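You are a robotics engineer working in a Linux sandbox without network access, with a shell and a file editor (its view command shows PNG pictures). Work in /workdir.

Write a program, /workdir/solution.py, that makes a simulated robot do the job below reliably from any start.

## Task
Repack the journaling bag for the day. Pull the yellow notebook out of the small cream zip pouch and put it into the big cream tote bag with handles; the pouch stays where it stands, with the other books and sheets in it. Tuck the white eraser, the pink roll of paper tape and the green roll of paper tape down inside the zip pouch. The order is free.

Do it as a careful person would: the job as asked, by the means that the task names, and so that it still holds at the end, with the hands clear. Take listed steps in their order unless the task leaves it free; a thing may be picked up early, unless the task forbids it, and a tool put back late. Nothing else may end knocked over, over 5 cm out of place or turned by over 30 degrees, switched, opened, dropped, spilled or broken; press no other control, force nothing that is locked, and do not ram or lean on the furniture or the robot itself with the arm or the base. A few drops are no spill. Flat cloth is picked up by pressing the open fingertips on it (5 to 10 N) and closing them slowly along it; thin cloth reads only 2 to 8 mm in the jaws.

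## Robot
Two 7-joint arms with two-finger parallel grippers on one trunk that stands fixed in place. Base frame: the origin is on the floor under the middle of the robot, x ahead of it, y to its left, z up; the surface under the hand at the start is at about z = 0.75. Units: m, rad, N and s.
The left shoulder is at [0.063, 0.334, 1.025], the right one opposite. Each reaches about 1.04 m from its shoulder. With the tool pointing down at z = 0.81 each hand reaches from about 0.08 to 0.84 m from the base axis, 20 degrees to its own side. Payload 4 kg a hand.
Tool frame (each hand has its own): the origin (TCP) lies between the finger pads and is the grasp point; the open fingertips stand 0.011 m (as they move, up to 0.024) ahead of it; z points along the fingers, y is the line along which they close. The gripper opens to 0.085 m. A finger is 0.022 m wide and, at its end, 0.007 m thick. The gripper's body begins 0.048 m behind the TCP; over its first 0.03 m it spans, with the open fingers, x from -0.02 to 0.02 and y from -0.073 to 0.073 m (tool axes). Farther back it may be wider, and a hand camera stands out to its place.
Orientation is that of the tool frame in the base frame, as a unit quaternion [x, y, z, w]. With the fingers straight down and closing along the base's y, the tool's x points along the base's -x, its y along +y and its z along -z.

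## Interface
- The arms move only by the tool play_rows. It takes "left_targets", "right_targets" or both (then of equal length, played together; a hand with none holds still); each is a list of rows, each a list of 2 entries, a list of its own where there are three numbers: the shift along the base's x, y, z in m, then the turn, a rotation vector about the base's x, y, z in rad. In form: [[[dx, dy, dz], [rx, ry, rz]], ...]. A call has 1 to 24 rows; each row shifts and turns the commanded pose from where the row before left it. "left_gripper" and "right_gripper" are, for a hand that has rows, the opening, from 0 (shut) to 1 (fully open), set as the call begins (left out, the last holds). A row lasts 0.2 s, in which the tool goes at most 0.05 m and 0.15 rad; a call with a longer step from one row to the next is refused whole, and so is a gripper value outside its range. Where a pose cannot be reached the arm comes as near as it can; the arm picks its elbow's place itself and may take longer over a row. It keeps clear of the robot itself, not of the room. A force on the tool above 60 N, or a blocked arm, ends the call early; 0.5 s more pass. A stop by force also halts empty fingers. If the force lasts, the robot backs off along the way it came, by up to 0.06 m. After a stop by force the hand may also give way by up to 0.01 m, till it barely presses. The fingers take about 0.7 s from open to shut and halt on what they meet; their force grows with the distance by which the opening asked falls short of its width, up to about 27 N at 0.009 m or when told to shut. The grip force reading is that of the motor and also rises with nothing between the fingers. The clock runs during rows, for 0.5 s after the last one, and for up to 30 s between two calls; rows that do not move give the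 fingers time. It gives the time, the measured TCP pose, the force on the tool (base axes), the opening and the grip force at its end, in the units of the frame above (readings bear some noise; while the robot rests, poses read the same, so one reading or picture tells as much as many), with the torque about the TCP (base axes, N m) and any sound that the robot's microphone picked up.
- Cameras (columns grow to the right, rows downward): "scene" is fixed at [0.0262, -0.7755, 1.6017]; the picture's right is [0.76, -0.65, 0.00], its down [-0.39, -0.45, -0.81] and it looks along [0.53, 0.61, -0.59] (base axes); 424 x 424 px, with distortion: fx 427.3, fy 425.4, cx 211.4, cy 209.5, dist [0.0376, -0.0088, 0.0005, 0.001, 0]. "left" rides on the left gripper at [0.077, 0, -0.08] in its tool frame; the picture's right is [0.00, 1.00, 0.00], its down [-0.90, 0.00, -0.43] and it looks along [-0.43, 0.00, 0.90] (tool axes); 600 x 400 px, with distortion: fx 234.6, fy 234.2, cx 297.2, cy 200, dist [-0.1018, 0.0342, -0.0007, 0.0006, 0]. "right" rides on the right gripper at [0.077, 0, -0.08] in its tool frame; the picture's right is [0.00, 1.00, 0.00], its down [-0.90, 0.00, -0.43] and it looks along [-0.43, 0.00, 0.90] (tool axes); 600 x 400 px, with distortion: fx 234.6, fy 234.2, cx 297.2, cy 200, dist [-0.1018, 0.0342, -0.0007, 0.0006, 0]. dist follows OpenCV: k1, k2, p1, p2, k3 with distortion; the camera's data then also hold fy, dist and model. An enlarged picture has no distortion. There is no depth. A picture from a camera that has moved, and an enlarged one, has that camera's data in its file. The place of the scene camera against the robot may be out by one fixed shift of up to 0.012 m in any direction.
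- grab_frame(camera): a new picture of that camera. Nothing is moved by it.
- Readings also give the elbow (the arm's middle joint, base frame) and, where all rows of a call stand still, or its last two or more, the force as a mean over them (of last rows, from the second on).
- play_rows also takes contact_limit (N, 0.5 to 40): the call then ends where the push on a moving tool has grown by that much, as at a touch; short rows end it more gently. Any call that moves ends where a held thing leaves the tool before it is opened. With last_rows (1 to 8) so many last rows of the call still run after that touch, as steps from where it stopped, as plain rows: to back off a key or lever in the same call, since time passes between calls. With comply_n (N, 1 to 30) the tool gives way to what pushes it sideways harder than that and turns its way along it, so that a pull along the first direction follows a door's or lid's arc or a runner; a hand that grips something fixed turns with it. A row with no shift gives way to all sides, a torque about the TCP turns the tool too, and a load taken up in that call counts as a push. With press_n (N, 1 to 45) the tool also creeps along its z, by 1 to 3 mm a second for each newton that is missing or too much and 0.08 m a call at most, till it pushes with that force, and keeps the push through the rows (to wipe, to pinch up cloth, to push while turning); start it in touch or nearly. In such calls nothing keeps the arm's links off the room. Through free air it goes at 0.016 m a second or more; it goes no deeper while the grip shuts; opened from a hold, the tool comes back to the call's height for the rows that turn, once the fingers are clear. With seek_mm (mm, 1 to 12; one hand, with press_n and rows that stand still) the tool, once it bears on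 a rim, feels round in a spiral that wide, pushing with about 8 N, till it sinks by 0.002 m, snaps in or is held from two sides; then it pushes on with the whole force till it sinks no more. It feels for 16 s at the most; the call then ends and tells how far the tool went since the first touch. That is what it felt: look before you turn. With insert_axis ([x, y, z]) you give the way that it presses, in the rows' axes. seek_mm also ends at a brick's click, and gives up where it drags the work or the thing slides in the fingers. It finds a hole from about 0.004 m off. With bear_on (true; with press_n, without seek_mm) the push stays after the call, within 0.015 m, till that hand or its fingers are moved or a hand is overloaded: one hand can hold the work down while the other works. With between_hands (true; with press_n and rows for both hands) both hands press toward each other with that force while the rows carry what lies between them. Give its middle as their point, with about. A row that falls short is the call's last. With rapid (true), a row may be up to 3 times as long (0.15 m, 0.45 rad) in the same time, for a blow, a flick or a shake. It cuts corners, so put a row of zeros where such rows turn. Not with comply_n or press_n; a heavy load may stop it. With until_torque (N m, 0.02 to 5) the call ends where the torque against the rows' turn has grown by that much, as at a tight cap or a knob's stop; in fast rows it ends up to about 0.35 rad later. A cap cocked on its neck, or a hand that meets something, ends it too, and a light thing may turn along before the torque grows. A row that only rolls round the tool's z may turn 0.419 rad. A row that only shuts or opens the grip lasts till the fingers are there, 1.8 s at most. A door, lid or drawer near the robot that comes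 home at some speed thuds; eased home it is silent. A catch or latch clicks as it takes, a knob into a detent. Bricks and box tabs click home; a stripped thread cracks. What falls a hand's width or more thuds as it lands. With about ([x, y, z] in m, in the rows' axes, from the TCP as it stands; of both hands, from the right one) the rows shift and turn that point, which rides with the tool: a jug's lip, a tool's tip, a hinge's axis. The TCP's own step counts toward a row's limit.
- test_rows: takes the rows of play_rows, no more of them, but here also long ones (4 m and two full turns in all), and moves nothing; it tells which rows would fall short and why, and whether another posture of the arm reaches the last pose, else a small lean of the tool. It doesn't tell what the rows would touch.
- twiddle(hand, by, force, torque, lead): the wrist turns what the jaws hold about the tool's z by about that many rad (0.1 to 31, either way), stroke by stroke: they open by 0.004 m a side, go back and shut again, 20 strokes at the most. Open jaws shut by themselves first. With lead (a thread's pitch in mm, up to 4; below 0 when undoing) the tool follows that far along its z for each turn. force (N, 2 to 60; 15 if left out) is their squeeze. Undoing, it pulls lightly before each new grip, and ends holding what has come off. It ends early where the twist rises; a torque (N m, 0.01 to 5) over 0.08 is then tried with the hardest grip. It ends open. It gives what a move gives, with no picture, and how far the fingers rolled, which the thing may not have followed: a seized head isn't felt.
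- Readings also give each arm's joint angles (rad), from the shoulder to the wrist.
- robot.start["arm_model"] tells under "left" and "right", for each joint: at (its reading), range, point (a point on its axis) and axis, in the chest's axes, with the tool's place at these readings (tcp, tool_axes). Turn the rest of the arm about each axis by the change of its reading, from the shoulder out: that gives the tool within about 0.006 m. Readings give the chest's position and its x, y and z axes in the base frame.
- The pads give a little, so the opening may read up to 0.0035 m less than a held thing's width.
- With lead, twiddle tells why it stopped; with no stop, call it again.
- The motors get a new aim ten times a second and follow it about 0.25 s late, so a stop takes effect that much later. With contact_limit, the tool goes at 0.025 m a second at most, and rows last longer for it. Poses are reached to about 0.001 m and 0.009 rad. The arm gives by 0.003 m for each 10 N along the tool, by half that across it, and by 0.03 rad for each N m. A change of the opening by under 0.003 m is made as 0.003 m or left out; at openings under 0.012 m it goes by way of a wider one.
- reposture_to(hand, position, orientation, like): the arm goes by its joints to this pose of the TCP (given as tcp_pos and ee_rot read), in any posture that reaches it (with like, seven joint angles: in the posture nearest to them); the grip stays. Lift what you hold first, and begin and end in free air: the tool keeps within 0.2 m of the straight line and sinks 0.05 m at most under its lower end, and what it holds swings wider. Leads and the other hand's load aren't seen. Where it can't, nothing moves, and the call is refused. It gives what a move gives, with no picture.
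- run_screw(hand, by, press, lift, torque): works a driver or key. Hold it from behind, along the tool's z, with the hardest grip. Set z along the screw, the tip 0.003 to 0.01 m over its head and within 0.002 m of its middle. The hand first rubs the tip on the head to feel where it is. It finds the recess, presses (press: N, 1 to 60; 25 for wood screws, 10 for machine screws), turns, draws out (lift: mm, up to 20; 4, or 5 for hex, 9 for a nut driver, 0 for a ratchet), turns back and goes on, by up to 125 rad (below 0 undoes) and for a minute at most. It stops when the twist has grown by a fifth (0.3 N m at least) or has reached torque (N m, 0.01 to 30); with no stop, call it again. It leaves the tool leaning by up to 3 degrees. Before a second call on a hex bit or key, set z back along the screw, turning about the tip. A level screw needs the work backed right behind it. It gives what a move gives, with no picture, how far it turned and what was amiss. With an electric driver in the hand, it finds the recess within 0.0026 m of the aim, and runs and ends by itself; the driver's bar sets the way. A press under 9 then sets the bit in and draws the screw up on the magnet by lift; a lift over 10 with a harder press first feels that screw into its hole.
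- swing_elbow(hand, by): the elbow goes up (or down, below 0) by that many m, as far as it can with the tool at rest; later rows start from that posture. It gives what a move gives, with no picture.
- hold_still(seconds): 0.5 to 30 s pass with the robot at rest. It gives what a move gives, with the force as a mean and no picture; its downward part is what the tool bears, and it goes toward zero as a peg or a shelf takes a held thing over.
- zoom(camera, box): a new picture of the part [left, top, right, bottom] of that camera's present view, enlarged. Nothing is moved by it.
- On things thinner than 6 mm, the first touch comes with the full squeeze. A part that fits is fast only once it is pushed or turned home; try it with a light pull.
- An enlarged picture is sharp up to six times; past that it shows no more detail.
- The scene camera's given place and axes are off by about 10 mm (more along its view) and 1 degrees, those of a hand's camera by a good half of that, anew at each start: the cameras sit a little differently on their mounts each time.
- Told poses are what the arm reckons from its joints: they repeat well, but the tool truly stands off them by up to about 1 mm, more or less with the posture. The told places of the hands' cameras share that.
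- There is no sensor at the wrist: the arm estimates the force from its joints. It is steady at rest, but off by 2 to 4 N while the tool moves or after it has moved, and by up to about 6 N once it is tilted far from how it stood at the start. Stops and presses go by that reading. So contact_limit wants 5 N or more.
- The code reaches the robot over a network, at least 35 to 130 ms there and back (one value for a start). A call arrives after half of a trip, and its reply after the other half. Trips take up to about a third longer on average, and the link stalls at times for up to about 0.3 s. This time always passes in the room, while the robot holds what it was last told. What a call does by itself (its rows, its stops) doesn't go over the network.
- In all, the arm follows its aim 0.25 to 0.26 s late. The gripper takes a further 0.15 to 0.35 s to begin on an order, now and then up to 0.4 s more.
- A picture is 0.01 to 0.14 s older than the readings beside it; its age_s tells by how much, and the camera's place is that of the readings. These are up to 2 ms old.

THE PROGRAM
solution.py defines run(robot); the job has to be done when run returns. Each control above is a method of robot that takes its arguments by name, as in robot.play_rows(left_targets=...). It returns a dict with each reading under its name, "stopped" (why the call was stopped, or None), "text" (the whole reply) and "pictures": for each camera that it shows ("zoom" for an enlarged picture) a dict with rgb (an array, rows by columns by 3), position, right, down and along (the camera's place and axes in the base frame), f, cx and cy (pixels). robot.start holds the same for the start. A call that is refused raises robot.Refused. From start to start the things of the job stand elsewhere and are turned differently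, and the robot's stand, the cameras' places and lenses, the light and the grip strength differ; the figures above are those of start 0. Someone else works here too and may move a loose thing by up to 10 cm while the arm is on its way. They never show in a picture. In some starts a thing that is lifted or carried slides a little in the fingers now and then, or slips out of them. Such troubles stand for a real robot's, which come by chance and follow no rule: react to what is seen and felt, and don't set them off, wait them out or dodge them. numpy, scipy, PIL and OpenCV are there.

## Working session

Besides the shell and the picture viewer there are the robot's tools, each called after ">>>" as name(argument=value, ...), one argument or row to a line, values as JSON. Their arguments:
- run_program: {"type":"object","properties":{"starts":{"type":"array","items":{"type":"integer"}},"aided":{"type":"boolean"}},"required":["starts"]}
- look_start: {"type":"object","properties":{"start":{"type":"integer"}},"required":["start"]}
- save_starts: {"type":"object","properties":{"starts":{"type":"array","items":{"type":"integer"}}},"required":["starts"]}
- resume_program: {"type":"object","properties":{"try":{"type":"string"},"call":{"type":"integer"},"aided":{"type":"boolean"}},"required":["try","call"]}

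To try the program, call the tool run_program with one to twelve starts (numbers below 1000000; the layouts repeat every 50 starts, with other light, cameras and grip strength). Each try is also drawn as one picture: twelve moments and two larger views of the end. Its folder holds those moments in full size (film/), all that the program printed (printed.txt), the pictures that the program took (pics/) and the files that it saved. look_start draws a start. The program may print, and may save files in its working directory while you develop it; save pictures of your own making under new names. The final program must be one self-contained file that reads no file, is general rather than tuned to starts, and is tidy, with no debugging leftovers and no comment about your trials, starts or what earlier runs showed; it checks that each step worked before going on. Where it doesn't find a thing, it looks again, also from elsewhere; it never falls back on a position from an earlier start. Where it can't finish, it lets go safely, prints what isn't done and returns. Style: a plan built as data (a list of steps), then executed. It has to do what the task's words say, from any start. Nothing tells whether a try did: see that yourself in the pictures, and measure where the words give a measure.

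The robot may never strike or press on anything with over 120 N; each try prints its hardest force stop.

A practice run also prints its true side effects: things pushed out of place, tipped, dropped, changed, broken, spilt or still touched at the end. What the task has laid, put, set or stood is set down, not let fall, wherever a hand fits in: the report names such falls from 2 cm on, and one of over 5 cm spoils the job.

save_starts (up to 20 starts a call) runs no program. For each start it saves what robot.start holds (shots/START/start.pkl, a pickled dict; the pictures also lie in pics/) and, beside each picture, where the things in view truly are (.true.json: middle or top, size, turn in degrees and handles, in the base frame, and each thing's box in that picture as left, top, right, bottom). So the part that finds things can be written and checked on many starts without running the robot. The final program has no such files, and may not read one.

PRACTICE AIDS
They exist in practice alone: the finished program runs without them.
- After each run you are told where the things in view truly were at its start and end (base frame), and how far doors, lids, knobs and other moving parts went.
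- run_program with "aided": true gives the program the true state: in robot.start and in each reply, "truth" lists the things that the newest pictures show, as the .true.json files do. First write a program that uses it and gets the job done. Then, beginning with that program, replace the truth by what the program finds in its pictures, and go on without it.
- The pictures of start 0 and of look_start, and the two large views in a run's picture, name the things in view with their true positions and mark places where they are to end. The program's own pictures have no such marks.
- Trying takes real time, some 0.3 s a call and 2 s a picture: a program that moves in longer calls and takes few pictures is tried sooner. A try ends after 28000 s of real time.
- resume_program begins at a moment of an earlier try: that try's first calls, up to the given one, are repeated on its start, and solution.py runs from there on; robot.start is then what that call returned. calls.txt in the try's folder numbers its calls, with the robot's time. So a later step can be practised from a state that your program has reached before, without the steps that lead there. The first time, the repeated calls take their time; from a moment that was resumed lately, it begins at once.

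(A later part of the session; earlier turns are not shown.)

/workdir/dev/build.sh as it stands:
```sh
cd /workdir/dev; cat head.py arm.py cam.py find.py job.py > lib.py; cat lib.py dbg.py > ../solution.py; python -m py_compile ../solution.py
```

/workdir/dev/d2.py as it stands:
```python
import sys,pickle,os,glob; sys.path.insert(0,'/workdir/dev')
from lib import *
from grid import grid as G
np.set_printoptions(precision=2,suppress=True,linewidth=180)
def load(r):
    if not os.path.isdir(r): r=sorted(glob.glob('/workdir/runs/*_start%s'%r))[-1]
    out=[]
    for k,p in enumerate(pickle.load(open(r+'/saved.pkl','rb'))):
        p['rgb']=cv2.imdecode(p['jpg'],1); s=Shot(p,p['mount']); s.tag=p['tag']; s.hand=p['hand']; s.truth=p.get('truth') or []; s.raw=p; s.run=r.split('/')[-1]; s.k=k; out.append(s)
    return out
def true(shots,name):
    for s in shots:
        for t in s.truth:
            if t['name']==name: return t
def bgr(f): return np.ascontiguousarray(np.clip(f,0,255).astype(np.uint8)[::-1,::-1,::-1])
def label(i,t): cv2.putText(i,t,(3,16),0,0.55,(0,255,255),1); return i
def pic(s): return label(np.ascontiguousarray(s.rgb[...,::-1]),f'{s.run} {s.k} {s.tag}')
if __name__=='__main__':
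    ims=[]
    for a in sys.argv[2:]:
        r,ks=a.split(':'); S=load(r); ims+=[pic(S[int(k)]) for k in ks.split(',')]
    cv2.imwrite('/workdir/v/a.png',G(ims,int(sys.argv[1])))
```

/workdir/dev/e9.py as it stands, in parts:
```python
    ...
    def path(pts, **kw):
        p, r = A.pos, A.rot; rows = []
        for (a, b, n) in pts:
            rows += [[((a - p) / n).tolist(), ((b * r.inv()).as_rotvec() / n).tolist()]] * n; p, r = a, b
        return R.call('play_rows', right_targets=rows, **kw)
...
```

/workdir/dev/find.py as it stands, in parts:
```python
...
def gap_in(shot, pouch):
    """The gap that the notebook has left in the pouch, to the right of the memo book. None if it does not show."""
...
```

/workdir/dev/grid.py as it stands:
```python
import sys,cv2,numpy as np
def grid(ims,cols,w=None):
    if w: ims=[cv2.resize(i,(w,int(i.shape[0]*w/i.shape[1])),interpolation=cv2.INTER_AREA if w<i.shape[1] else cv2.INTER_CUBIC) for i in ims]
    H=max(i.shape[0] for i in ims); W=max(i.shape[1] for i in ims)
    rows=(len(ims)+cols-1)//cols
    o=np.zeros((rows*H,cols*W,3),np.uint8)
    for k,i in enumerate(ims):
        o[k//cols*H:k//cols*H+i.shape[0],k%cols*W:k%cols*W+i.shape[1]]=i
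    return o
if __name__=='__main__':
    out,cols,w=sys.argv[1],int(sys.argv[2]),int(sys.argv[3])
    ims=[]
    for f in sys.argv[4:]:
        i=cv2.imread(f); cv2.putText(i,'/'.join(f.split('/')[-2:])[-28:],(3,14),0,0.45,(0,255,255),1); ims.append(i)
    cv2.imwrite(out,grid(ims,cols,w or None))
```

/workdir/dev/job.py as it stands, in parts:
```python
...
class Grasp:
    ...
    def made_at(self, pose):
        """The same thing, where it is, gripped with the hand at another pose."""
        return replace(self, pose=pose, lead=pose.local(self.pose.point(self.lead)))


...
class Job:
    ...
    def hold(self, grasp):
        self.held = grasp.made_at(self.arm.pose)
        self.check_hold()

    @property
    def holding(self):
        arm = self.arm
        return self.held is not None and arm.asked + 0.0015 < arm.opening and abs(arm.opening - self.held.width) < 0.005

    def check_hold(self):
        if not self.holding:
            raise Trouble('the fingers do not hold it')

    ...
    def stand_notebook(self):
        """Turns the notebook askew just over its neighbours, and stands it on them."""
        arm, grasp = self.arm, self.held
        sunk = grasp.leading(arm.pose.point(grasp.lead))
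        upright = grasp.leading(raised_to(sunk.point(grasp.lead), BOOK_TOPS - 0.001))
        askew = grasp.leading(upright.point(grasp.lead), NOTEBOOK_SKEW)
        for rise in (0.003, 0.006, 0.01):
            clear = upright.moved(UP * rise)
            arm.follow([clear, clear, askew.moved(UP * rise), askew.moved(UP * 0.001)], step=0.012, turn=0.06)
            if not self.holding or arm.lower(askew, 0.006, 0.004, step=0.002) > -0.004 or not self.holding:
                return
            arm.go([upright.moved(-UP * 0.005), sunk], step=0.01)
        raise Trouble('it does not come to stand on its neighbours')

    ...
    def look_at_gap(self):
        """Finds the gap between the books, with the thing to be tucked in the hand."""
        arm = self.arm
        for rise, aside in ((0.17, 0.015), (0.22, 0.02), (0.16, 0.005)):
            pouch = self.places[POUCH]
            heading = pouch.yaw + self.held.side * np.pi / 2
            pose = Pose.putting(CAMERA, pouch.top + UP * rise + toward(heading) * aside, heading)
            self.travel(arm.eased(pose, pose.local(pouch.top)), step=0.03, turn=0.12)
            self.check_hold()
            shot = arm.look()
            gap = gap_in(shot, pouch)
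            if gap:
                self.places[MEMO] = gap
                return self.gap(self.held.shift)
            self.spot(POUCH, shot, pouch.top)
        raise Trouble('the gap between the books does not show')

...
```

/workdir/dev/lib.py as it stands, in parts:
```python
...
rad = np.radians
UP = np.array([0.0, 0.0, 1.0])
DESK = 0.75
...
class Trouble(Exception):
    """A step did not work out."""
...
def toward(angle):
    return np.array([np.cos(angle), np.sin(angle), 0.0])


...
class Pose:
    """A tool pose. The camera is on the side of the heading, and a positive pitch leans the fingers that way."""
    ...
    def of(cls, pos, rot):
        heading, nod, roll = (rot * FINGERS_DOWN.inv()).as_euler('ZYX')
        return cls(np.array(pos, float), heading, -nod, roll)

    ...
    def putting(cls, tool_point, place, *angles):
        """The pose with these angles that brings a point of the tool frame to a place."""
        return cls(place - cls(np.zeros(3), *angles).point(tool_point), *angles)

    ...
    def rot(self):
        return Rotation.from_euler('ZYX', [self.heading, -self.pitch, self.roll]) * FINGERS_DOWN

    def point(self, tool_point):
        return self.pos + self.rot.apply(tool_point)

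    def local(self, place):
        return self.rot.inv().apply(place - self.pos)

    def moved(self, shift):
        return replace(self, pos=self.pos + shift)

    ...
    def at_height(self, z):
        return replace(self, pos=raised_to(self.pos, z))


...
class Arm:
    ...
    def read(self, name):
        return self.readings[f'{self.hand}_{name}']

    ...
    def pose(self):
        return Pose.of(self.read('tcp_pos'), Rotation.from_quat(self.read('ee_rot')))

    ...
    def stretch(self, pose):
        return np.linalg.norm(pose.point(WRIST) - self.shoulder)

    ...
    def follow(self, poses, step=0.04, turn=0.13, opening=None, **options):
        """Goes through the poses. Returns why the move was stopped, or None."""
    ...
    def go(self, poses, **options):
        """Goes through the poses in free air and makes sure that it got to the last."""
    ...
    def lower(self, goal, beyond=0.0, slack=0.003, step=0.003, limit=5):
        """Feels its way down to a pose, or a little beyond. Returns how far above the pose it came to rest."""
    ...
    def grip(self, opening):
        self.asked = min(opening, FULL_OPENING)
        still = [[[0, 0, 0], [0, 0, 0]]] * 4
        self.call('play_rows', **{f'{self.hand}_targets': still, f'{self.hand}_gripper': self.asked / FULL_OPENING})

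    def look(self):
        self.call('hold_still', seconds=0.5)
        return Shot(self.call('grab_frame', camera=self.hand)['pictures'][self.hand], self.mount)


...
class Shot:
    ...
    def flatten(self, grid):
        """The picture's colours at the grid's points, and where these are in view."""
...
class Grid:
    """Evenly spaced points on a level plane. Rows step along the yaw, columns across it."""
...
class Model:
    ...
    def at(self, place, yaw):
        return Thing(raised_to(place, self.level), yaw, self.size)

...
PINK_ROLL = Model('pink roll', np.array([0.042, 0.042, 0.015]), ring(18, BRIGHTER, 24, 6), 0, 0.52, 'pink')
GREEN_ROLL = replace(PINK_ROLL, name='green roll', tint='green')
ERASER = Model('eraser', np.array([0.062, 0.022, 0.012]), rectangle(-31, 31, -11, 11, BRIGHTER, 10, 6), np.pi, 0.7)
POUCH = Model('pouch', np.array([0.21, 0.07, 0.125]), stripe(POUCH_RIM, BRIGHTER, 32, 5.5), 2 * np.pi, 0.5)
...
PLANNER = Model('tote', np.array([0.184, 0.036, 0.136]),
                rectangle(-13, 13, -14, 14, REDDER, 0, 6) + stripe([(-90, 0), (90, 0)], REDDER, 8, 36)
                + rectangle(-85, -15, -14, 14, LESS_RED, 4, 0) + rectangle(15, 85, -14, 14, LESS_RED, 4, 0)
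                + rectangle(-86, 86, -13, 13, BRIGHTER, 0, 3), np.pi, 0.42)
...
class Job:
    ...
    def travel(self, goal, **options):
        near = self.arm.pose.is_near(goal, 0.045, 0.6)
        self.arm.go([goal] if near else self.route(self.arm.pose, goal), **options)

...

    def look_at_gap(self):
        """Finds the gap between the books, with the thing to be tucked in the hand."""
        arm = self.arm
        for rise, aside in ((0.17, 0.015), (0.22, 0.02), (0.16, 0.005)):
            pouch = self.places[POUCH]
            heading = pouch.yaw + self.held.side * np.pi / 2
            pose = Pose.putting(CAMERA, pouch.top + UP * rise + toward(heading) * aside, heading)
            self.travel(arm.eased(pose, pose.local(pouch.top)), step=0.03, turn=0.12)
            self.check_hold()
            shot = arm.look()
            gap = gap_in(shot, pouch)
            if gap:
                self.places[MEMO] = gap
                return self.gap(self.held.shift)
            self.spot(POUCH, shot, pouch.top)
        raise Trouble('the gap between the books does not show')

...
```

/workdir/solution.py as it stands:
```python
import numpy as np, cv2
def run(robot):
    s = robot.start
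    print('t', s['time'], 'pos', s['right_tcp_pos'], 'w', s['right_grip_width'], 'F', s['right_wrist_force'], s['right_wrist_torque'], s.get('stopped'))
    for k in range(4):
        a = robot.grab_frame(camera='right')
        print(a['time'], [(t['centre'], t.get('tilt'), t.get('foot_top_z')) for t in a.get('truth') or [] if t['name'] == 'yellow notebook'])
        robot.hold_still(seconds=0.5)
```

```bash
cd /workdir/dev; cat > t31.py <<'EOF'
from d2 import *
from copy import copy
def carried(shot, start, end):
    s = copy(shot)
    s.told_place = end.point(start.local(shot.told_place))
    s.told_axes = (end.rot * start.rot.inv()).as_matrix() @ shot.told_axes
    return s
M = {m.name: m for m in (PINK_ROLL, GREEN_ROLL, ERASER)}
rows = []; ims = []
for r in sorted(glob.glob('/workdir/runs/03[3-8]_*') + glob.glob('/workdir/runs/044_*')):
    if not os.path.exists(r + '/saved.pkl') or r.endswith('044_start316'): continue
    inh = {}
    for l in open(r + '/log.txt'):
        if 'inhand' in l: inh[int(l.split()[2])] = l[l.index('inhand'):].strip()
    for s in load(r):
        h = s.raw.get('held')
        if s.tag != 'look_at_gap' or not h or h['name'] not in M: continue
        m = M[h['name']]; then = Pose(*h['pose']); now = Pose.of(s.raw['pos'], Rotation.from_quat(s.raw['quat']))
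        v = carried(s, now, then)
        length = m.size[0] if h['width'] <= m.size[1] else m.size[1]
        far = then.point(h['lead']) + UP * m.size[2]
        # profile along the heading
        g = Grid(far, then.heading, 0.05, 0.012, 0.0004)
        f, seen = v.flatten(g)
        prof = np.log(np.median(f, axis=1).mean(-1) + 12)
        sl = ndimage.gaussian_filter1d(prof, 2, order=1)
        off = (np.arange(len(sl)) - g.half[0]) * g.cell
        k = np.argmin(sl)
        near = abs(off) < 0.004
        rows.append((off[k] * 1e3, -sl[k] * 100, -sl[near].min() * 100, off[near][np.argmin(sl[near])] * 1e3, s.run, s.k, h['name'], int(h['width'] * 1e3), inh.get(s.k, '')))
        g2 = Grid(far - toward(then.heading) * 0.01, then.heading, 0.07, 0.07, 0.0005)
        im = bgr(v.flatten(g2)[0]); im[50, ::4] = (0, 255, 0); ims.append(im)
order = np.argsort([r[2] for r in rows])
for i in order[:22]: print('%6.1f %5.1f near %5.1f at %5.1f' % rows[i][:4], *rows[i][4:])
print()
o = np.array([r[3] for r in rows]); print(len(o), np.percentile(o, [0, 1, 5, 25, 50, 75, 95, 99, 100]))
order2 = np.argsort([-abs(r[3]) for r in rows])
for i in order2[:14]: print('%6.1f %5.1f near %5.1f at %5.1f' % rows[i][:4], *rows[i][4:])
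cv2.imwrite('/workdir/v/a.png', G([ims[i] for i in list(order[:16]) + list(order2[:16])], 8))
EOF
python t31.py
```

```text
  23.2  18.9 near  -0.0 at  -0.4 044_start329 20 eraser 22 inhand [-7.7  0.4  6.7] tilt 71 yaw -93.0
 -12.8   9.5 near   0.2 at  -3.6 034_start296 14 pink roll 42 inhand [-5.6  0.3  4.8] tilt 56 yaw 11.0
 -12.0  11.0 near   0.2 at   1.2 034_start296 15 pink roll 42 inhand [-6.5 -0.2  6.5] tilt 46 yaw 14.0
 -10.0  19.2 near   0.4 at  -3.6 034_start294 14 pink roll 42 inhand [-1.1 -0.3  1.1] tilt 55 yaw -122.0
 -13.2  14.0 near   0.6 at  -3.6 044_start319 17 green roll 42 inhand [-0.4  0.5  0.5] tilt 56 yaw 15.0
 -17.6  13.9 near   0.9 at  -1.6 038_start320 14 pink roll 42 inhand [0.1 1.  0.2] tilt 55 yaw 8.0
 -13.2  14.0 near   1.1 at  -3.2 044_start319 14 pink roll 42 inhand [ 1.  -0.9  1.4] tilt 56 yaw -51.0
 -11.2  10.0 near   1.3 at  -0.8 044_start326 17 green roll 42 inhand [-0.4  0.4 -0.1] tilt 55 yaw -170.0
 -11.2   7.6 near   1.7 at  -0.8 036_start305 20 pink roll 42 inhand [-0.2  0.9 -0.8] tilt 55 yaw 152.0
 -10.4   9.1 near   2.2 at  -1.2 044_start339 17 green roll 42 inhand [-0.6  0.4  0.7] tilt 55 yaw 64.0
 -11.2  12.8 near   2.2 at  -0.4 038_start324 17 green roll 42 inhand [1.  1.2 0.1] tilt 55 yaw -111.0
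 -10.4  17.8 near   2.6 at  -3.6 044_start336 17 green roll 42 inhand [-0.7  0.5 -0.1] tilt 50 yaw -141.0
  16.8   9.8 near   2.7 at  -3.6 044_start337 39 eraser 22 inhand [-3.  -0.1  2.4] tilt 58 yaw 83.0
 -12.0   9.7 near   2.9 at  -0.4 035_start296 11 pink roll 42 inhand [-0.   0.6  0.4] tilt 56 yaw 13.0
 -12.0   8.6 near   3.1 at  -1.6 044_start326 14 pink roll 42 inhand [-0.3  0.8  0.8] tilt 56 yaw -16.0
  -8.0   3.4 near   3.2 at   1.2 035_start251 14 green roll 42 inhand [-0.1  0.8  0.5] tilt 58 yaw 138.0
 -12.8  18.3 near   3.3 at  -1.2 034_start281 14 pink roll 42 inhand [-0.4  0.7  0.3] tilt 50 yaw -147.0
 -11.6  10.8 near   3.4 at  -2.8 034_start296 16 pink roll 42 inhand [-5.   0.5  7.1] tilt 31 yaw 20.0
   8.0  10.7 near   3.8 at  -2.0 044_start319 20 eraser 22 inhand [-1.6 -0.1  0.5] tilt 56 yaw 68.0
 -23.2  12.5 near   3.9 at  -1.6 035_start296 17 eraser 62 inhand [-0.   0.1  0.4] tilt 55 yaw -9.0
 -10.0   9.0 near   4.0 at  -0.8 044_start339 14 pink roll 42 inhand [-0.5 -0.   0.1] tilt 55 yaw -24.0
 -22.4  10.4 near   4.7 at   0.0 044_start336 20 eraser 62 inhand [-1.1 -0.   0. ] tilt 50 yaw 172.0

115 [-3.6 -3.6 -3.6 -1.2 -0.4  0.4  1.2  1.6  2. ]
  -4.4  17.8 near  13.1 at  -3.6 034_start280 31 eraser 22 inhand [-1.3 -0.1  0.6] tilt 56 yaw 88.0
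 -12.8   9.5 near   0.2 at  -3.6 034_start296 14 pink roll 42 inhand [-5.6  0.3  4.8] tilt 56 yaw 11.0
 -10.0  19.2 near   0.4 at  -3.6 034_start294 14 pink roll 42 inhand [-1.1 -0.3  1.1] tilt 55 yaw -122.0
  16.8   9.8 near   2.7 at  -3.6 044_start337 39 eraser 22 inhand [-3.  -0.1  2.4] tilt 58 yaw 83.0
  11.2  19.3 near   4.9 at  -3.6 044_start332 28 eraser 22 inhand [-3.  -0.6  2.8] tilt 59 yaw -98.0
 -10.4  17.8 near   2.6 at  -3.6 044_start336 17 green roll 42 inhand [-0.7  0.5 -0.1] tilt 50 yaw -141.0
 -13.2  14.0 near   0.6 at  -3.6 044_start319 17 green roll 42 inhand [-0.4  0.5  0.5] tilt 56 yaw 15.0
  -4.4  17.5 near  12.6 at  -3.6 044_start326 20 eraser 22 inhand [-2.   0.3  1.1] tilt 56 yaw 87.0
 -13.2  14.0 near   1.1 at  -3.2 044_start319 14 pink roll 42 inhand [ 1.  -0.9  1.4] tilt 56 yaw -51.0
 -11.6  10.8 near   3.4 at  -2.8 034_start296 16 pink roll 42 inhand [-5.   0.5  7.1] tilt 31 yaw 20.0
   2.0  11.0 near  11.0 at   2.0 038_start322 14 pink roll 42 inhand [-0.2  1.   0.1] tilt 50 yaw 179.0
  -2.0  15.2 near  15.2 at  -2.0 038_start324 23 eraser 22 inhand [-1.4  0.5  0.7] tilt 55 yaw 88.0
  11.2  11.9 near   6.6 at  -2.0 036_start301 27 eraser 22 inhand [-0.6 -0.  -0. ] tilt 55 yaw -114.0
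  -2.0  15.8 near  15.8 at  -2.0 038_start307 21 eraser 22 inhand [0.3 0.7 0.1] tilt 49 yaw 82.0
```

View /workdir/v/a.png

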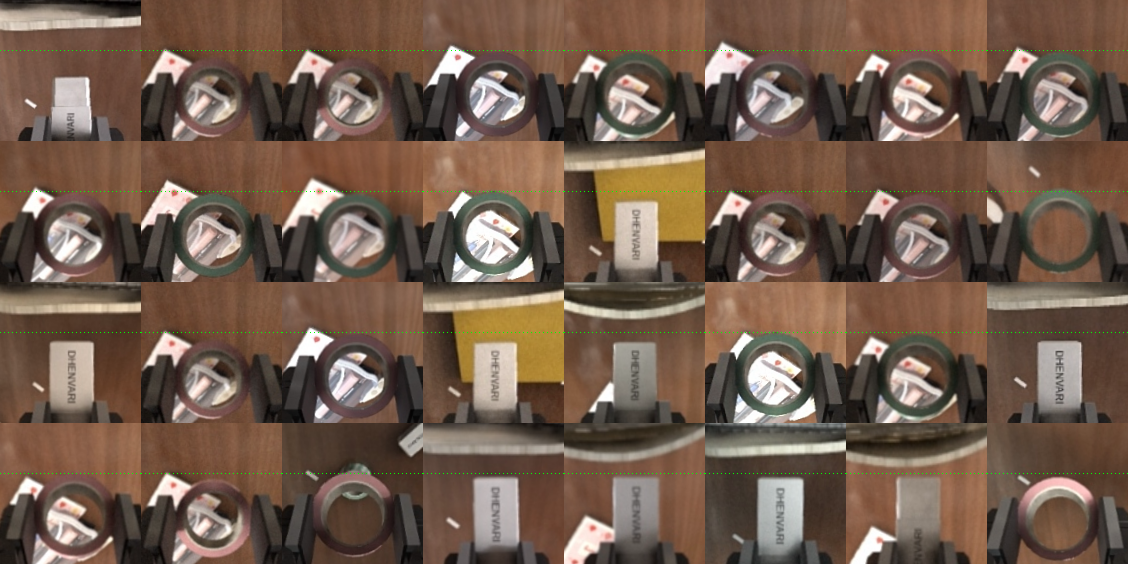

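```bash
cd /workdir/dev; cat > t32.py <<'EOF'
from d2 import *
from copy import copy
M = {m.name: m for m in (PINK_ROLL, GREEN_ROLL, ERASER)}
rows = []
for r in sorted(glob.glob('/workdir/runs/03[3-8]_*') + glob.glob('/workdir/runs/044_*')):
    if not os.path.exists(r + '/saved.pkl'): continue
    inh = {}
    for l in open(r + '/log.txt'):
        if 'inhand' in l: inh[int(l.split()[2])] = l[l.index('inhand'):].strip()
    for s in load(r):
        h = s.raw.get('held')
        if s.tag != 'look_at_gap' or not h or h['name'] not in M: continue
        m = M[h['name']]; then = Pose(*h['pose']); now = Pose.of(s.raw['pos'], Rotation.from_quat(s.raw['quat']))
        far = then.point(h['lead']) + UP * m.size[2]
        g = Grid(far, then.heading, 0.04, 0.012, 0.0005)
        g.points = now.point(then.local(g.points.reshape(-1, 3))).reshape(g.points.shape)
        f, seen = s.flatten(g)
        prof = np.log(np.median(f, axis=1) + 12)
        sl = np.linalg.norm(ndimage.gaussian_filter1d(prof, 2, axis=0, order=1), axis=-1)
        off = (np.arange(len(sl)) - g.half[0]) * g.cell
        near = abs(off) < 0.0041
        beyond = (off > 0.004) & (off < 0.012)
        rows.append((sl[near].max() * 100, off[near][np.argmax(sl[near])] * 1e3, sl[beyond].max() * 100, s.run, s.k, h['name'], int(h['width'] * 1e3), inh.get(s.k, '')))
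rows.sort()
for r in rows[:25]: print('%5.1f at %5.1f beyond %5.1f' % r[:3], *r[3:])
print(len(rows), np.percentile([r[2] for r in rows], [5, 25, 50, 75]))
EOF
python t32.py
```

```text
  1.0 at   3.0 beyond  27.5 044_start329 20 eraser 22 inhand [-7.7  0.4  6.7] tilt 71 yaw -93.0
  2.7 at  -3.0 beyond   0.8 044_start319 14 pink roll 42 inhand [ 1.  -0.9  1.4] tilt 56 yaw -51.0
  3.1 at  -4.0 beyond   0.9 034_start296 14 pink roll 42 inhand [-5.6  0.3  4.8] tilt 56 yaw 11.0
  3.4 at  -4.0 beyond   0.9 034_start296 15 pink roll 42 inhand [-6.5 -0.2  6.5] tilt 46 yaw 14.0
  3.4 at  -1.5 beyond   0.9 038_start320 14 pink roll 42 inhand [0.1 1.  0.2] tilt 55 yaw 8.0
  3.7 at  -2.0 beyond  10.9 044_start316 78 eraser 22 inhand [-0.9 -0.2 -0. ] tilt 50 yaw -96.0
  4.1 at  -1.0 beyond   1.1 034_start294 14 pink roll 42 inhand [-1.1 -0.3  1.1] tilt 55 yaw -122.0
  4.9 at  -2.0 beyond  14.6 044_start316 79 eraser 22 inhand [-0.4 -0.5  0.2] tilt 50 yaw -96.0
  4.9 at  -1.0 beyond   1.4 036_start305 20 pink roll 42 inhand [-0.2  0.9 -0.8] tilt 55 yaw 152.0
  5.7 at   2.5 beyond   2.0 044_start316 38 pink roll 42 inhand [-0.3 -0.2 -0.1] tilt 50 yaw -137.0
  6.4 at   2.0 beyond   2.0 044_start316 33 pink roll 42 inhand [-0.2 -0.3  0.5] tilt 50 yaw -159.0
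  6.5 at   2.5 beyond   2.0 044_start316 48 pink roll 42 inhand [-1.4 -0.  -0.9] tilt 49 yaw -48.0
  6.5 at  -1.5 beyond   1.2 044_start326 14 pink roll 42 inhand [-0.3  0.8  0.8] tilt 56 yaw -16.0
  6.6 at  -1.0 beyond   0.8 034_start281 14 pink roll 42 inhand [-0.4  0.7  0.3] tilt 50 yaw -147.0
  6.7 at   2.0 beyond   2.4 044_start316 65 green roll 42 inhand [ 0.7 -0.5 -0.4] tilt 130 yaw 10.0
  6.8 at  -2.5 beyond   1.0 034_start296 16 pink roll 42 inhand [-5.   0.5  7.1] tilt 31 yaw 20.0
  6.8 at  -0.5 beyond   0.8 035_start296 11 pink roll 42 inhand [-0.   0.6  0.4] tilt 56 yaw 13.0
  6.9 at  -1.0 beyond   1.2 044_start326 17 green roll 42 inhand [-0.4  0.4 -0.1] tilt 55 yaw -170.0
  7.0 at  -1.5 beyond   0.8 044_start319 17 green roll 42 inhand [-0.4  0.5  0.5] tilt 56 yaw 15.0
  7.0 at   4.0 beyond   8.4 044_start316 35 pink roll 42 inhand [0.1 0.4 0.5] tilt 50 yaw -159.0
  7.1 at  -2.0 beyond   0.6 044_start316 73 green roll 42 inhand [-1.1  0.1 -0.6] tilt 50 yaw -10.0
  7.2 at   4.0 beyond   9.1 044_start316 58 green roll 42 inhand [-1.4  0.8 -0.4] tilt 55 yaw 166.0
  7.4 at  -2.0 beyond   0.9 044_start316 72 green roll 42 inhand [-1.3 -0.2 -0.8] tilt 49 yaw -10.0
  7.5 at   2.5 beyond   2.4 044_start316 56 green roll 42 inhand [-1.6  0.2  0.5] tilt 54 yaw 166.0
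  7.8 at  -2.0 beyond   0.9 044_start316 71 green roll 42 inhand [-1.1 -0.1 -0.7] tilt 49 yaw -10.0
154 [0.54 0.82 1.21 2.38]
```

```bash
cd /workdir/runs; grep -n -B14 -A12 "fell short" 044_start332/log.txt | cut -c1-220; grep -n -B12 -A32 "does not stand upright" 044_start325/log.txt | cut -c1-200
```

```text
87- 261.3 take eraser
88- 261.3 approach eraser
89- 261.3   grasp right head 240 pitch 50 side -1 width 22 tilt 45 shift 0 cost 0.64
90- 270.0   look 19 approach right w 46.0 
91- 270.0   spot eraser None true [0.463, -0.186, 0.756]
92- 270.0 look_around eraser
93- 278.2   look 20 look_around right w 46.0 
94- 278.2   spot eraser at [ 461.9 -186.4]  score 0.90 moved [ 0.8 -0.6] err [-1.1 -0.4]
95- 285.2   grasp right head 240 pitch 50 side -1 width 22 tilt 45 shift 0 cost 0.64
96- 288.4   lower -0.2 [0.3, 2.0, 4.0]
97- 290.5   hold w 22.1 dz -0.2
98- 290.5 tuck eraser
99- 290.5 look_at_gap
100- 293.6   TEXT right hand out of reach, approached as far as the arm can: row 8 (row 8: joint 6 at its end (1 is at the shoulder); short by 0.018 m and 0.017 rad)
101: 293.6   TROUBLE in look_at_gap Trouble('the right arm fell short') w 22.1 [ 476.4 -161.3  991.9] [ 0.8  1.   0.6  0.9  0.1  2.  -2.4]
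102- 293.6 recover
103- 294.4   TEXT right hand out of reach, approached as far as the arm can: row 1 (row 1: joint 6 at its end (1 is at the shoulder); short by 0.003 m and 0.0 rad)
104- 294.4 let_go
105- 308.1 park
106- 309.8   TEXT right hand out of reach, approached as far as the arm can: row 5 (row 5: joint 6 at its end (1 is at the shoulder); short by 0.011 m and 0.0 rad)
107- 317.7   unwind right True [-0.7 -0.1 -0.1  1.5 -0.1  1.5  0.1]
108- 319.9 take eraser
109- 319.9 approach eraser
110- 319.9 search eraser
111- 319.9 look_around eraser
112- 323.8   look 21 look_around right w 85.3 
113- 323.8   spot eraser at [ 462.9 -183.9]  score 0.91 moved [-13.6 -23.3] err [-1.1  0.1]
110- 288.9   grasp right head 307 pitch 50 side -1 width 62 tilt 45 shift 0 cost 1.19
111- 295.5   look 22 approach right w 85.1 
112- 295.5   spot eraser at [ 409.1 -241.3]  score 0.80 moved [0.9 2.1] err [-0.9  0.7]
113- 295.5   grasp right head 309 pitch 50 side -1 width 62 tilt 45 shift 0 cost 1.19
114- 298.7   lower -0.1 [1.2, 0.1, 0.6]
115- 300.6   hold w 61.9 dz 0.1
116- 300.6 tuck eraser
117- 300.6 look_at_gap
118- 306.3   look 23 look_at_gap right w 61.9 inhand [-0.1  0.3  0.1] tilt 50 yaw 171.0
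119- 306.3   gap centre 2.7 width 16.8 yaw 352.1
120- 309.8   inserted depth 11.3 pitch 5 w 61.9 [0.0, -0.7, 0.2]
121- 311.8   inserted depth 9.8 pitch -18 w 61.9 [0.3, -0.3, -1.7]
122: 311.8   TROUBLE in tuck Trouble('it does not stand upright between the books') w 61.9 [ 670.6 -259.9  881.3] [ 0.2  0.9  0.6  1.2 -0.8  1.3 -1.3]
123- 311.8 recover
124- 313.1 set_down
125- 323.6   lower 2.1 [-0.7, -0.1, 0.7]
126- 328.1 park
127- 335.5   unwind right True [-0.7 -0.1 -0.1  1.5 -0.1  1.5  0.1]
128- 336.8 take eraser
129- 336.8 approach eraser
130- 336.8   grasp right head 311 pitch 50 side -1 width 22 tilt 45 shift 0 cost 0.23
131- 344.9   look 24 approach right w 45.6 
132- 344.9   spot eraser at [553.6 102.9]  score 0.98 moved [-1.   1.2] err [-1.4 -0.1]
133- 344.9   grasp right head 309 pitch 50 side -1 width 22 tilt 45 shift 0 cost 0.23
134- 348.2   lower 0.4 [0.9, -1.1, 0.9]
135- 350.2   hold w 22.0 dz 0.3
136- 350.2 tuck eraser
137- 350.2 look_at_gap
138- 356.2   look 25 look_at_gap right w 22.0 inhand [-0.7 -0.3  1.7] tilt 54 yaw -98.0
139- 356.2   gap centre 3.2 width 16.0 yaw 351.6
140- 360.3   inserted depth 9.8 pitch 5 w 22.0 [1.4, -1.0, 1.9]
141- 364.1   inserted depth 22.9 pitch -36 w 22.0 [1.4, 0.6, -2.5]
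142- 367.2 press_down eraser
143- 372.3   lower -0.7 [1.0, 0.9, -1.6]
144- 372.3   pressed -0.7
145- 375.9 confirm_tucked eraser
146- 381.5   look 26 look_into_pouch right w 85.1 
147- 381.5   spot pouch at [ 670.4 -255. ]  score 0.73 moved [-0.   0.5] err [-0.6 -0. ]
148- 381.5   spot eraser None true [0.695, -0.257, 0.778]
149- 381.5 park
150- 388.0   unwind right True [-0.7 -0.1 -0.2  1.5 -0.1  1.5  0.1]
151- 388.0 end
```

```bash
cd /workdir/dev; cp job.py job_v5.py; cp find.py find_v5.py; python - <<'EOF'
s = open('job.py').read()
old = '''            if not self.holding or arm.lower(askew, 0.006, 0.004, step=0.002) > -0.004 or not self.holding:
                return
'''
new = '''            self.check_hold()
            height = arm.lower(askew, 0.006, 0.004, step=0.002)
            self.check_hold()
            if height > -0.004:
                return
'''
assert old in s; s = s.replace(old, new)
old = '''        return replace(self, pose=pose, lead=pose.local(self.pose.point(self.lead)))
'''
new = old + '''
    def is_seated(self, shot, pose):
        """Whether a shot with the hand at a pose shows the far edge of the small thing where the fingers took it."""
        grid = Grid(self.pose.point(self.lead) + UP * self.item.size[2], self.pose.heading, 0.016, 0.012, 0.0005)
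        grid.points = pose.point(self.pose.local(grid.points.reshape(-1, 3))).reshape(grid.points.shape)
        colours = np.log(np.median(shot.flatten(grid)[0], axis=1) + 12)
        return np.linalg.norm(ndimage.gaussian_filter1d(colours, 2, axis=0, order=1)[8:-8], axis=1).max() > 0.018
'''
assert old in s; s = s.replace(old, new)
old = '''            shot = arm.look()
            gap = gap_in(shot, pouch)
'''
new = '''            shot = arm.look()
            if not self.held.is_seated(shot, arm.pose):
                raise Trouble('it has slid in the fingers')
            gap = gap_in(shot, pouch)
'''
assert old in s; s = s.replace(old, new)
open('job.py', 'w').write(s)
EOF
sh build.sh; sed -n 48,56p ../runs/044_start337/calls.txt
python - <<'EOF'
import sys; sys.path.insert(0,'/workdir/dev')
from d2 import *
S = load('337')
print(S[6].mount, S[0].mount)
for t in S[11].truth: print({k: v for k, v in t.items() if k in ('name', 'centre', 'size', 'yaw', 'corners', 'pivot', 'axis')})
cv2.imwrite('/workdir/v/a.png', G([cv2.resize(pic(S[12]), None, fx=2, fy=2)], 1))
EOF
```

```text
48 131.0 s play_rows
49 132.7 s play_rows
50 133.7 s play_rows
51 136.7 s reposture_to
52 139.2 s play_rows
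53 144.9 s play_rows
54 146.4 s play_rows
55 147.5 s hold_still
56 147.7 s grab_frameTraceback (most recent call last):
  File "<stdin>", line 3, in <module>
  File "/workdir/dev/d2.py", line 8, in load
    for k,p in enumerate(pickle.load(open(r+'/saved.pkl','rb'))):
                                     ~~~~^^^^^^^^^^^^^^^^^^^^^
FileNotFoundError: [Errno 2] No such file or directory: '/workdir/runs/049_start337/saved.pkl'
```

View /workdir/v/a.png

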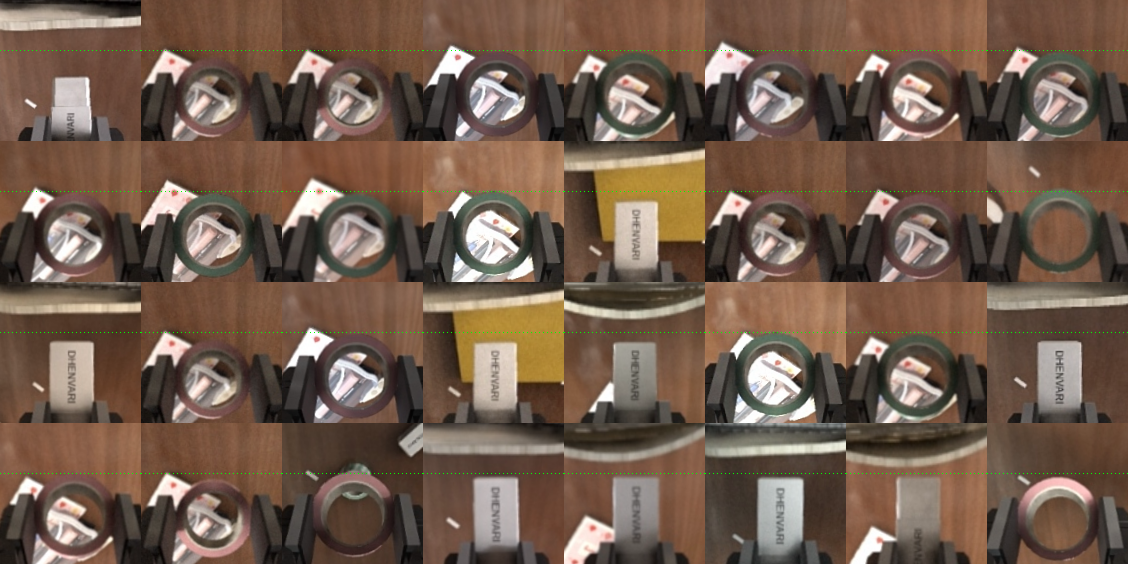

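```bash
cd /workdir/dev; python - <<'EOF'
import sys; sys.path.insert(0,'/workdir/dev')
from d2 import *
S = load('/workdir/runs/044_start337')
print(S[6].mount.tolist(), S[0].mount.tolist())
for t in S[11].truth: print({k: v for k, v in t.items() if k in ('name', 'centre', 'size', 'yaw', 'corners', 'pivot', 'axis')})
cv2.imwrite('/workdir/v/a.png', G([cv2.resize(pic(S[12]), None, fx=2, fy=2)], 1))
EOF
```

```text
[0.004040876029330265, 0.0014657854217023263, -0.007448282531171169, -0.0006625314912759191, 0.0016334592773996532, -0.0012702892682477603] [-0.0007959697132099272, -0.004436741101381587, -0.007270798722918514, 0.0034586436470776995, -0.012121577110300628, 0.01295985505968236]
{'name': 'yellow notebook', 'centre': [0.65, -0.064, 0.758], 'size': [0.114, 0.156, 0.01], 'yaw': 83.0}
{'name': 'canvas tote bag', 'centre': [0.968, 0.024, 0.834], 'corners': [[1.055, -0.098, 0.751], [1.05, 0.148, 0.751], [0.81, 0.087, 0.901], [0.821, -0.065, 0.893]]}
{'name': 'eraser', 'centre': [0.401, -0.111, 0.756], 'size': [0.062, 0.022, 0.012], 'yaw': 156.0}
{'name': 'canvas zip pouch', 'centre': [0.671, -0.156, 0.808], 'corners': [[0.759, -0.135, 0.75], [0.592, -0.115, 0.751], [0.583, -0.177, 0.75], [0.751, -0.199, 0.75]]}
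{'name': 'washi tape roll', 'centre': [0.497, 0.128, 0.757], 'size': [0.042, 0.042, 0.015], 'yaw': 170.0}
{'name': 'washi tape roll', 'centre': [0.545, 0.354, 0.757], 'size': [0.042, 0.042, 0.015], 'yaw': 160.0}
{'name': 'pouch zip slider', 'centre': [0.765, -0.165, 0.874], 'size': [0.011, 0.009, 0.005], 'yaw': 169.0}
{'name': 'zip pull', 'centre': [0.762, -0.176, 0.869], 'axis': [0.96, -0.29, 0.02], 'pivot': [0.765, -0.165, 0.878]}
{'name': 'sticker sheet', 'centre': [0.663, -0.18, 0.807], 'corners': [[0.72, -0.183, 0.862], [0.605, -0.173, 0.862], [0.605, -0.176, 0.751], [0.72, -0.187, 0.751]]}
{'name': 'kraft card', 'centre': [0.666, -0.182, 0.807], 'corners': [[0.711, -0.183, 0.863], [0.622, -0.176, 0.863], [0.621, -0.179, 0.751], [0.711, -0.187, 0.751]]}
{'name': 'sticker sheet', 'centre': [0.662, -0.178, 0.805], 'corners': [[0.723, -0.183, 0.859], [0.602, -0.172, 0.859], [0.601, -0.173, 0.751], [0.723, -0.184, 0.751]]}
{'name': 'grey notebook cover', 'centre': [0.671, -0.162, 0.803], 'axis': [-1.0, 0.09, 0.0], 'pivot': [0.671, -0.162, 0.752]}
{'name': 'grey notebook', 'centre': [0.67, -0.17, 0.802], 'size': [0.103, 0.144, 0.015], 'yaw': 85.0}
{'name': 'white memo book cover', 'centre': [0.68, -0.137, 0.804], 'axis': [-1.0, 0.09, 0.0], 'pivot': [0.68, -0.135, 0.752]}
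{'name': 'white memo book', 'centre': [0.679, -0.143, 0.803], 'size': [0.104, 0.146, 0.011], 'yaw': -94.0}
{'name': 'black sticker album cover', 'centre': [0.679, -0.132, 0.8], 'axis': [-1.0, 0.09, 0.0], 'pivot': [0.679, -0.13, 0.752]}
```

View /workdir/v/a.png

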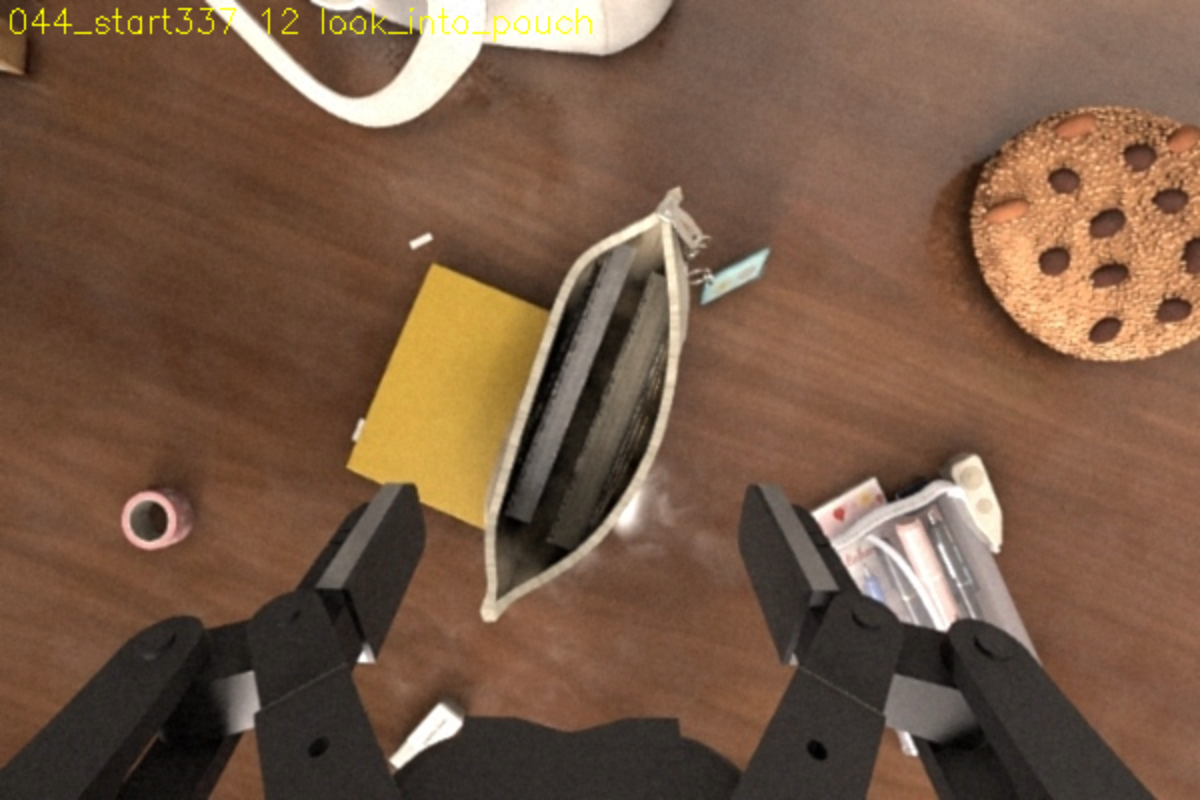

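```bash
cd /workdir/dev; cat > x11.py <<'EOF'

np.set_printoptions(precision=1, suppress=True, linewidth=200)
def tell(arm, tag):
    a = arm.robot.grab_frame(camera=arm.hand)
    T = {t['name']: t for t in a.get('truth') or []}
    t, c = T.get('yellow notebook'), T.get('yellow notebook cover')
    print(tag, 'w %.1f' % (arm.opening * 1e3), 'roll %.0f' % np.degrees(arm.pose.roll), arm.pose.pos * 1e3, 'F', arm.read('wrist_force'), arm.read('wrist_torque'), t and (t['centre'], t.get('tilt'), t.get('foot_top_z')), c and c['now'])

def run(robot):
    job = Job(robot); job.arm = arm = job.arms[1]
    yaw = rad(-7); heading = yaw + np.pi / 2
    u = -toward(yaw); w = 0.156
    centre = np.array([0.650, -0.066, DESK])
    F = centre + u * w / 2
    tip = np.array([0, 0.038, 0.0145])
    def pose(theta, press, follow=75):
        a = -u * np.cos(theta) + UP * np.sin(theta); n = u * np.sin(theta) + UP * np.cos(theta)
        return Pose.putting(tip, F + a * w + n * 0.0037 - UP * press, heading, 0, rad(7.2) - min(theta, rad(follow)))
    p0 = pose(0, 0)
    arm.go([p0.at_height(1.0), p0.moved(UP * 0.02)], opening=0.085)
    tell(arm, 'hover')
    arm.go([p0], step=0.005)
    tell(arm, 'down')
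    arm.go([pose(0, 0.002)]); arm.grip(0.070)
    tell(arm, 'grip')
    for a, b in ((0, 10), (10, 25), (25, 45), (45, 60), (60, 75), (75, 90)):
        st = arm.follow([pose(rad(t), 0.003 + 0.001 * t / 90) for t in np.arange(a + 2.5, b + 0.1, 2.5)])
        tell(arm, f'theta {b} {st}')
    arm.follow([arm.pose.moved(UP * 0.02)], step=0.004)
    tell(arm, 'off')
EOF
cat lib.py x11.py > ../solution.py
```

```text
(no output)
```

>>> resume_program(
  try="044_start337",
  call=52,
  aided=true,
)

```text
start 337: the program crashed; ended at 144 s after 1 calls; force stops 0; side effects: yellow notebook was dropped, not set down; yellow notebook was let fall 15 cm into its place; picture: runs/050_start337/film.png
truly, at the start (base frame, m): yellow notebook middle [0.677, -0.156, 0.808], turned 82.0 degrees; canvas tote bag middle [0.968, 0.024, 0.834]; eraser middle [0.401, -0.111, 0.756], turned 156.0 degrees; canvas zip pouch middle [0.671, -0.155, 0.808]; washi tape roll middle [0.497, 0.128, 0.757], turned 170.0 degrees; washi tape roll middle [0.545, 0.354, 0.757], turned 160.0 degrees; sticker sheet middle [0.663, -0.179, 0.807], its own corners [[0.605, -0.173, 0.751], [0.72, -0.189, 0.751], [0.72, -0.185, 0.862], [0.606, -0.17, 0.862]], 10% lying open; sticker sheet middle [0.663, -0.178, 0.805], its own corners [[0.602, -0.171, 0.751], [0.723, -0.187, 0.751], [0.723, -0.185, 0.859], [0.603, -0.169, 0.859]], 10% lying open; kraft card middle [0.666, -0.182, 0.807], its own corners [[0.621, -0.177, 0.751], [0.711, -0.189, 0.751], [0.711, -0.185, 0.863], [0.622, -0.173, 0.863]], 11% lying open; grey notebook middle [0.67, -0.17, 0.802], turned 83.0 degrees; grey notebook cover middle [0.671, -0.162, 0.803], turned to -0.0 degrees (shut 0.0, open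 180.0); yellow notebook cover middle [0.678, -0.149, 0.807], turned to 0.0 degrees (shut 0.0, open 180.0); zip pull middle [0.759, -0.178, 0.877], turned to -5.7 degrees (shut 0.0, open 25.0); white memo book middle [0.679, -0.14, 0.803], turned -89.0 degrees; white memo book cover middle [0.68, -0.133, 0.804], turned to -0.0 degrees (shut 0.0, open 180.0); black sticker album cover middle [0.679, -0.128, 0.8], turned to -0.0 degrees (shut 0.0, open 180.0)
truly, at the end (base frame, m): yellow notebook middle [0.65, -0.064, 0.758], turned 83.0 degrees; canvas tote bag middle [0.968, 0.024, 0.834]; eraser middle [0.401, -0.111, 0.756], turned 156.0 degrees; canvas zip pouch middle [0.671, -0.156, 0.808]; washi tape roll middle [0.497, 0.128, 0.757], turned 170.0 degrees; washi tape roll middle [0.545, 0.354, 0.757], turned 160.0 degrees; pouch zip slider middle [0.765, -0.165, 0.874], turned 169.0 degrees; zip pull middle [0.762, -0.176, 0.869], turned to 25.0 degrees (shut 0.0, open 25.0); white memo book cover middle [0.68, -0.137, 0.804], turned to -0.0 degrees (shut 0.0, open 180.0); white memo book middle [0.679, -0.143, 0.803], turned -94.0 degrees; grey notebook cover middle [0.671, -0.162, 0.803], turned to 0.0 degrees (shut 0.0, open 180.0); grey notebook middle [0.67, -0.17, 0.802], turned 85.0 degrees; lobster clasp middle [0.765, -0.186, 0.83], turned to -3.3 degrees (shut 0.0, open 110.0); sticker sheet middle [0.663, -0.18, 0.807], its own corners [[0.605, -0.176, 0.751], [0.72, -0.187, 0.751], [0.72, -0.183, 0.862], [0.605, -0.173, 0.862]], 9% lying open; kraft card middle [0.666, -0.182, 0.807], its own corners [[0.621, -0.179, 0.751], [0.711, -0.187, 0.751], [0.711, -0.183, 0.863], [0.622, -0.176, 0.863]], 12% lying open; sticker sheet middle [0.662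, -0.178, 0.805], its own corners [[0.601, -0.173, 0.751], [0.723, -0.184, 0.751], [0.723, -0.183, 0.859], [0.602, -0.172, 0.859]], 9% lying open
truly, parts that move: grey notebook cover turns from 0 (shut) to 180 (open) degrees: -0 at the start, -0 to -0 on the way, 0 at the end; yellow notebook cover turns from 0 (shut) to 180 (open) degrees: 0 at the start, 0 to 0 on the way, -0 at the end; zip pull turns from 0 (shut) to 25 (open) degrees: -5.7 at the start, -5.7 to 25 on the way, 25 at the end; white memo book cover turns from 0 (shut) to 180 (open) degrees: -0 at the start, -0 to -0 on the way, -0 at the end; black sticker album cover turns from 0 (shut) to 180 (open) degrees: -0 at the start, -0 to -0 on the way, -0 at the end; key ring turns from 0 (shut) to 120 (open) degrees: 0.7 at the start, -13 to 0.7 on the way, -13 at the end; lobster clasp turns from 0 (shut) to 110 (open) degrees: -3.3 at the start, -3.3 to -3.3 on the way, -3.3 at the end
Traceback (most recent call last):
  File "solution.py", line 1291, in run
    arm.go([p0.at_height(1.0), p0.moved(UP * 0.02)], opening=0.085)
    ~~~~~~^^^^^^^^^^^^^^^^^^^^^^^^^^^^^^^^^^^^^^^^^^^^^^^^^^^^^^^^^
  File "solution.py", line 259, in go
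    raise Trouble(f'the {self.hand} arm fell short')
<run_path>.Trouble: the right arm fell short
```

```bash
cd /workdir/dev; python - <<'EOF'
s = open('x11.py').read()
s = s.replace("arm.go([p0.at_height(1.0), p0.moved(UP * 0.02)], opening=0.085)", "job.places[POUCH] = POUCH.at([0.6717, -0.156], rad(-7.6)); job.places[PLANNER] = PLANNER.at([0.9732, 0.0286], rad(90))\n    print(arm.stretch(p0)); job.travel(p0.moved(UP * 0.02), opening=0.085)")
open('x11.py', 'w').write(s)
EOF
cat lib.py x11.py > ../solution.py
```

```text
(no output)
```

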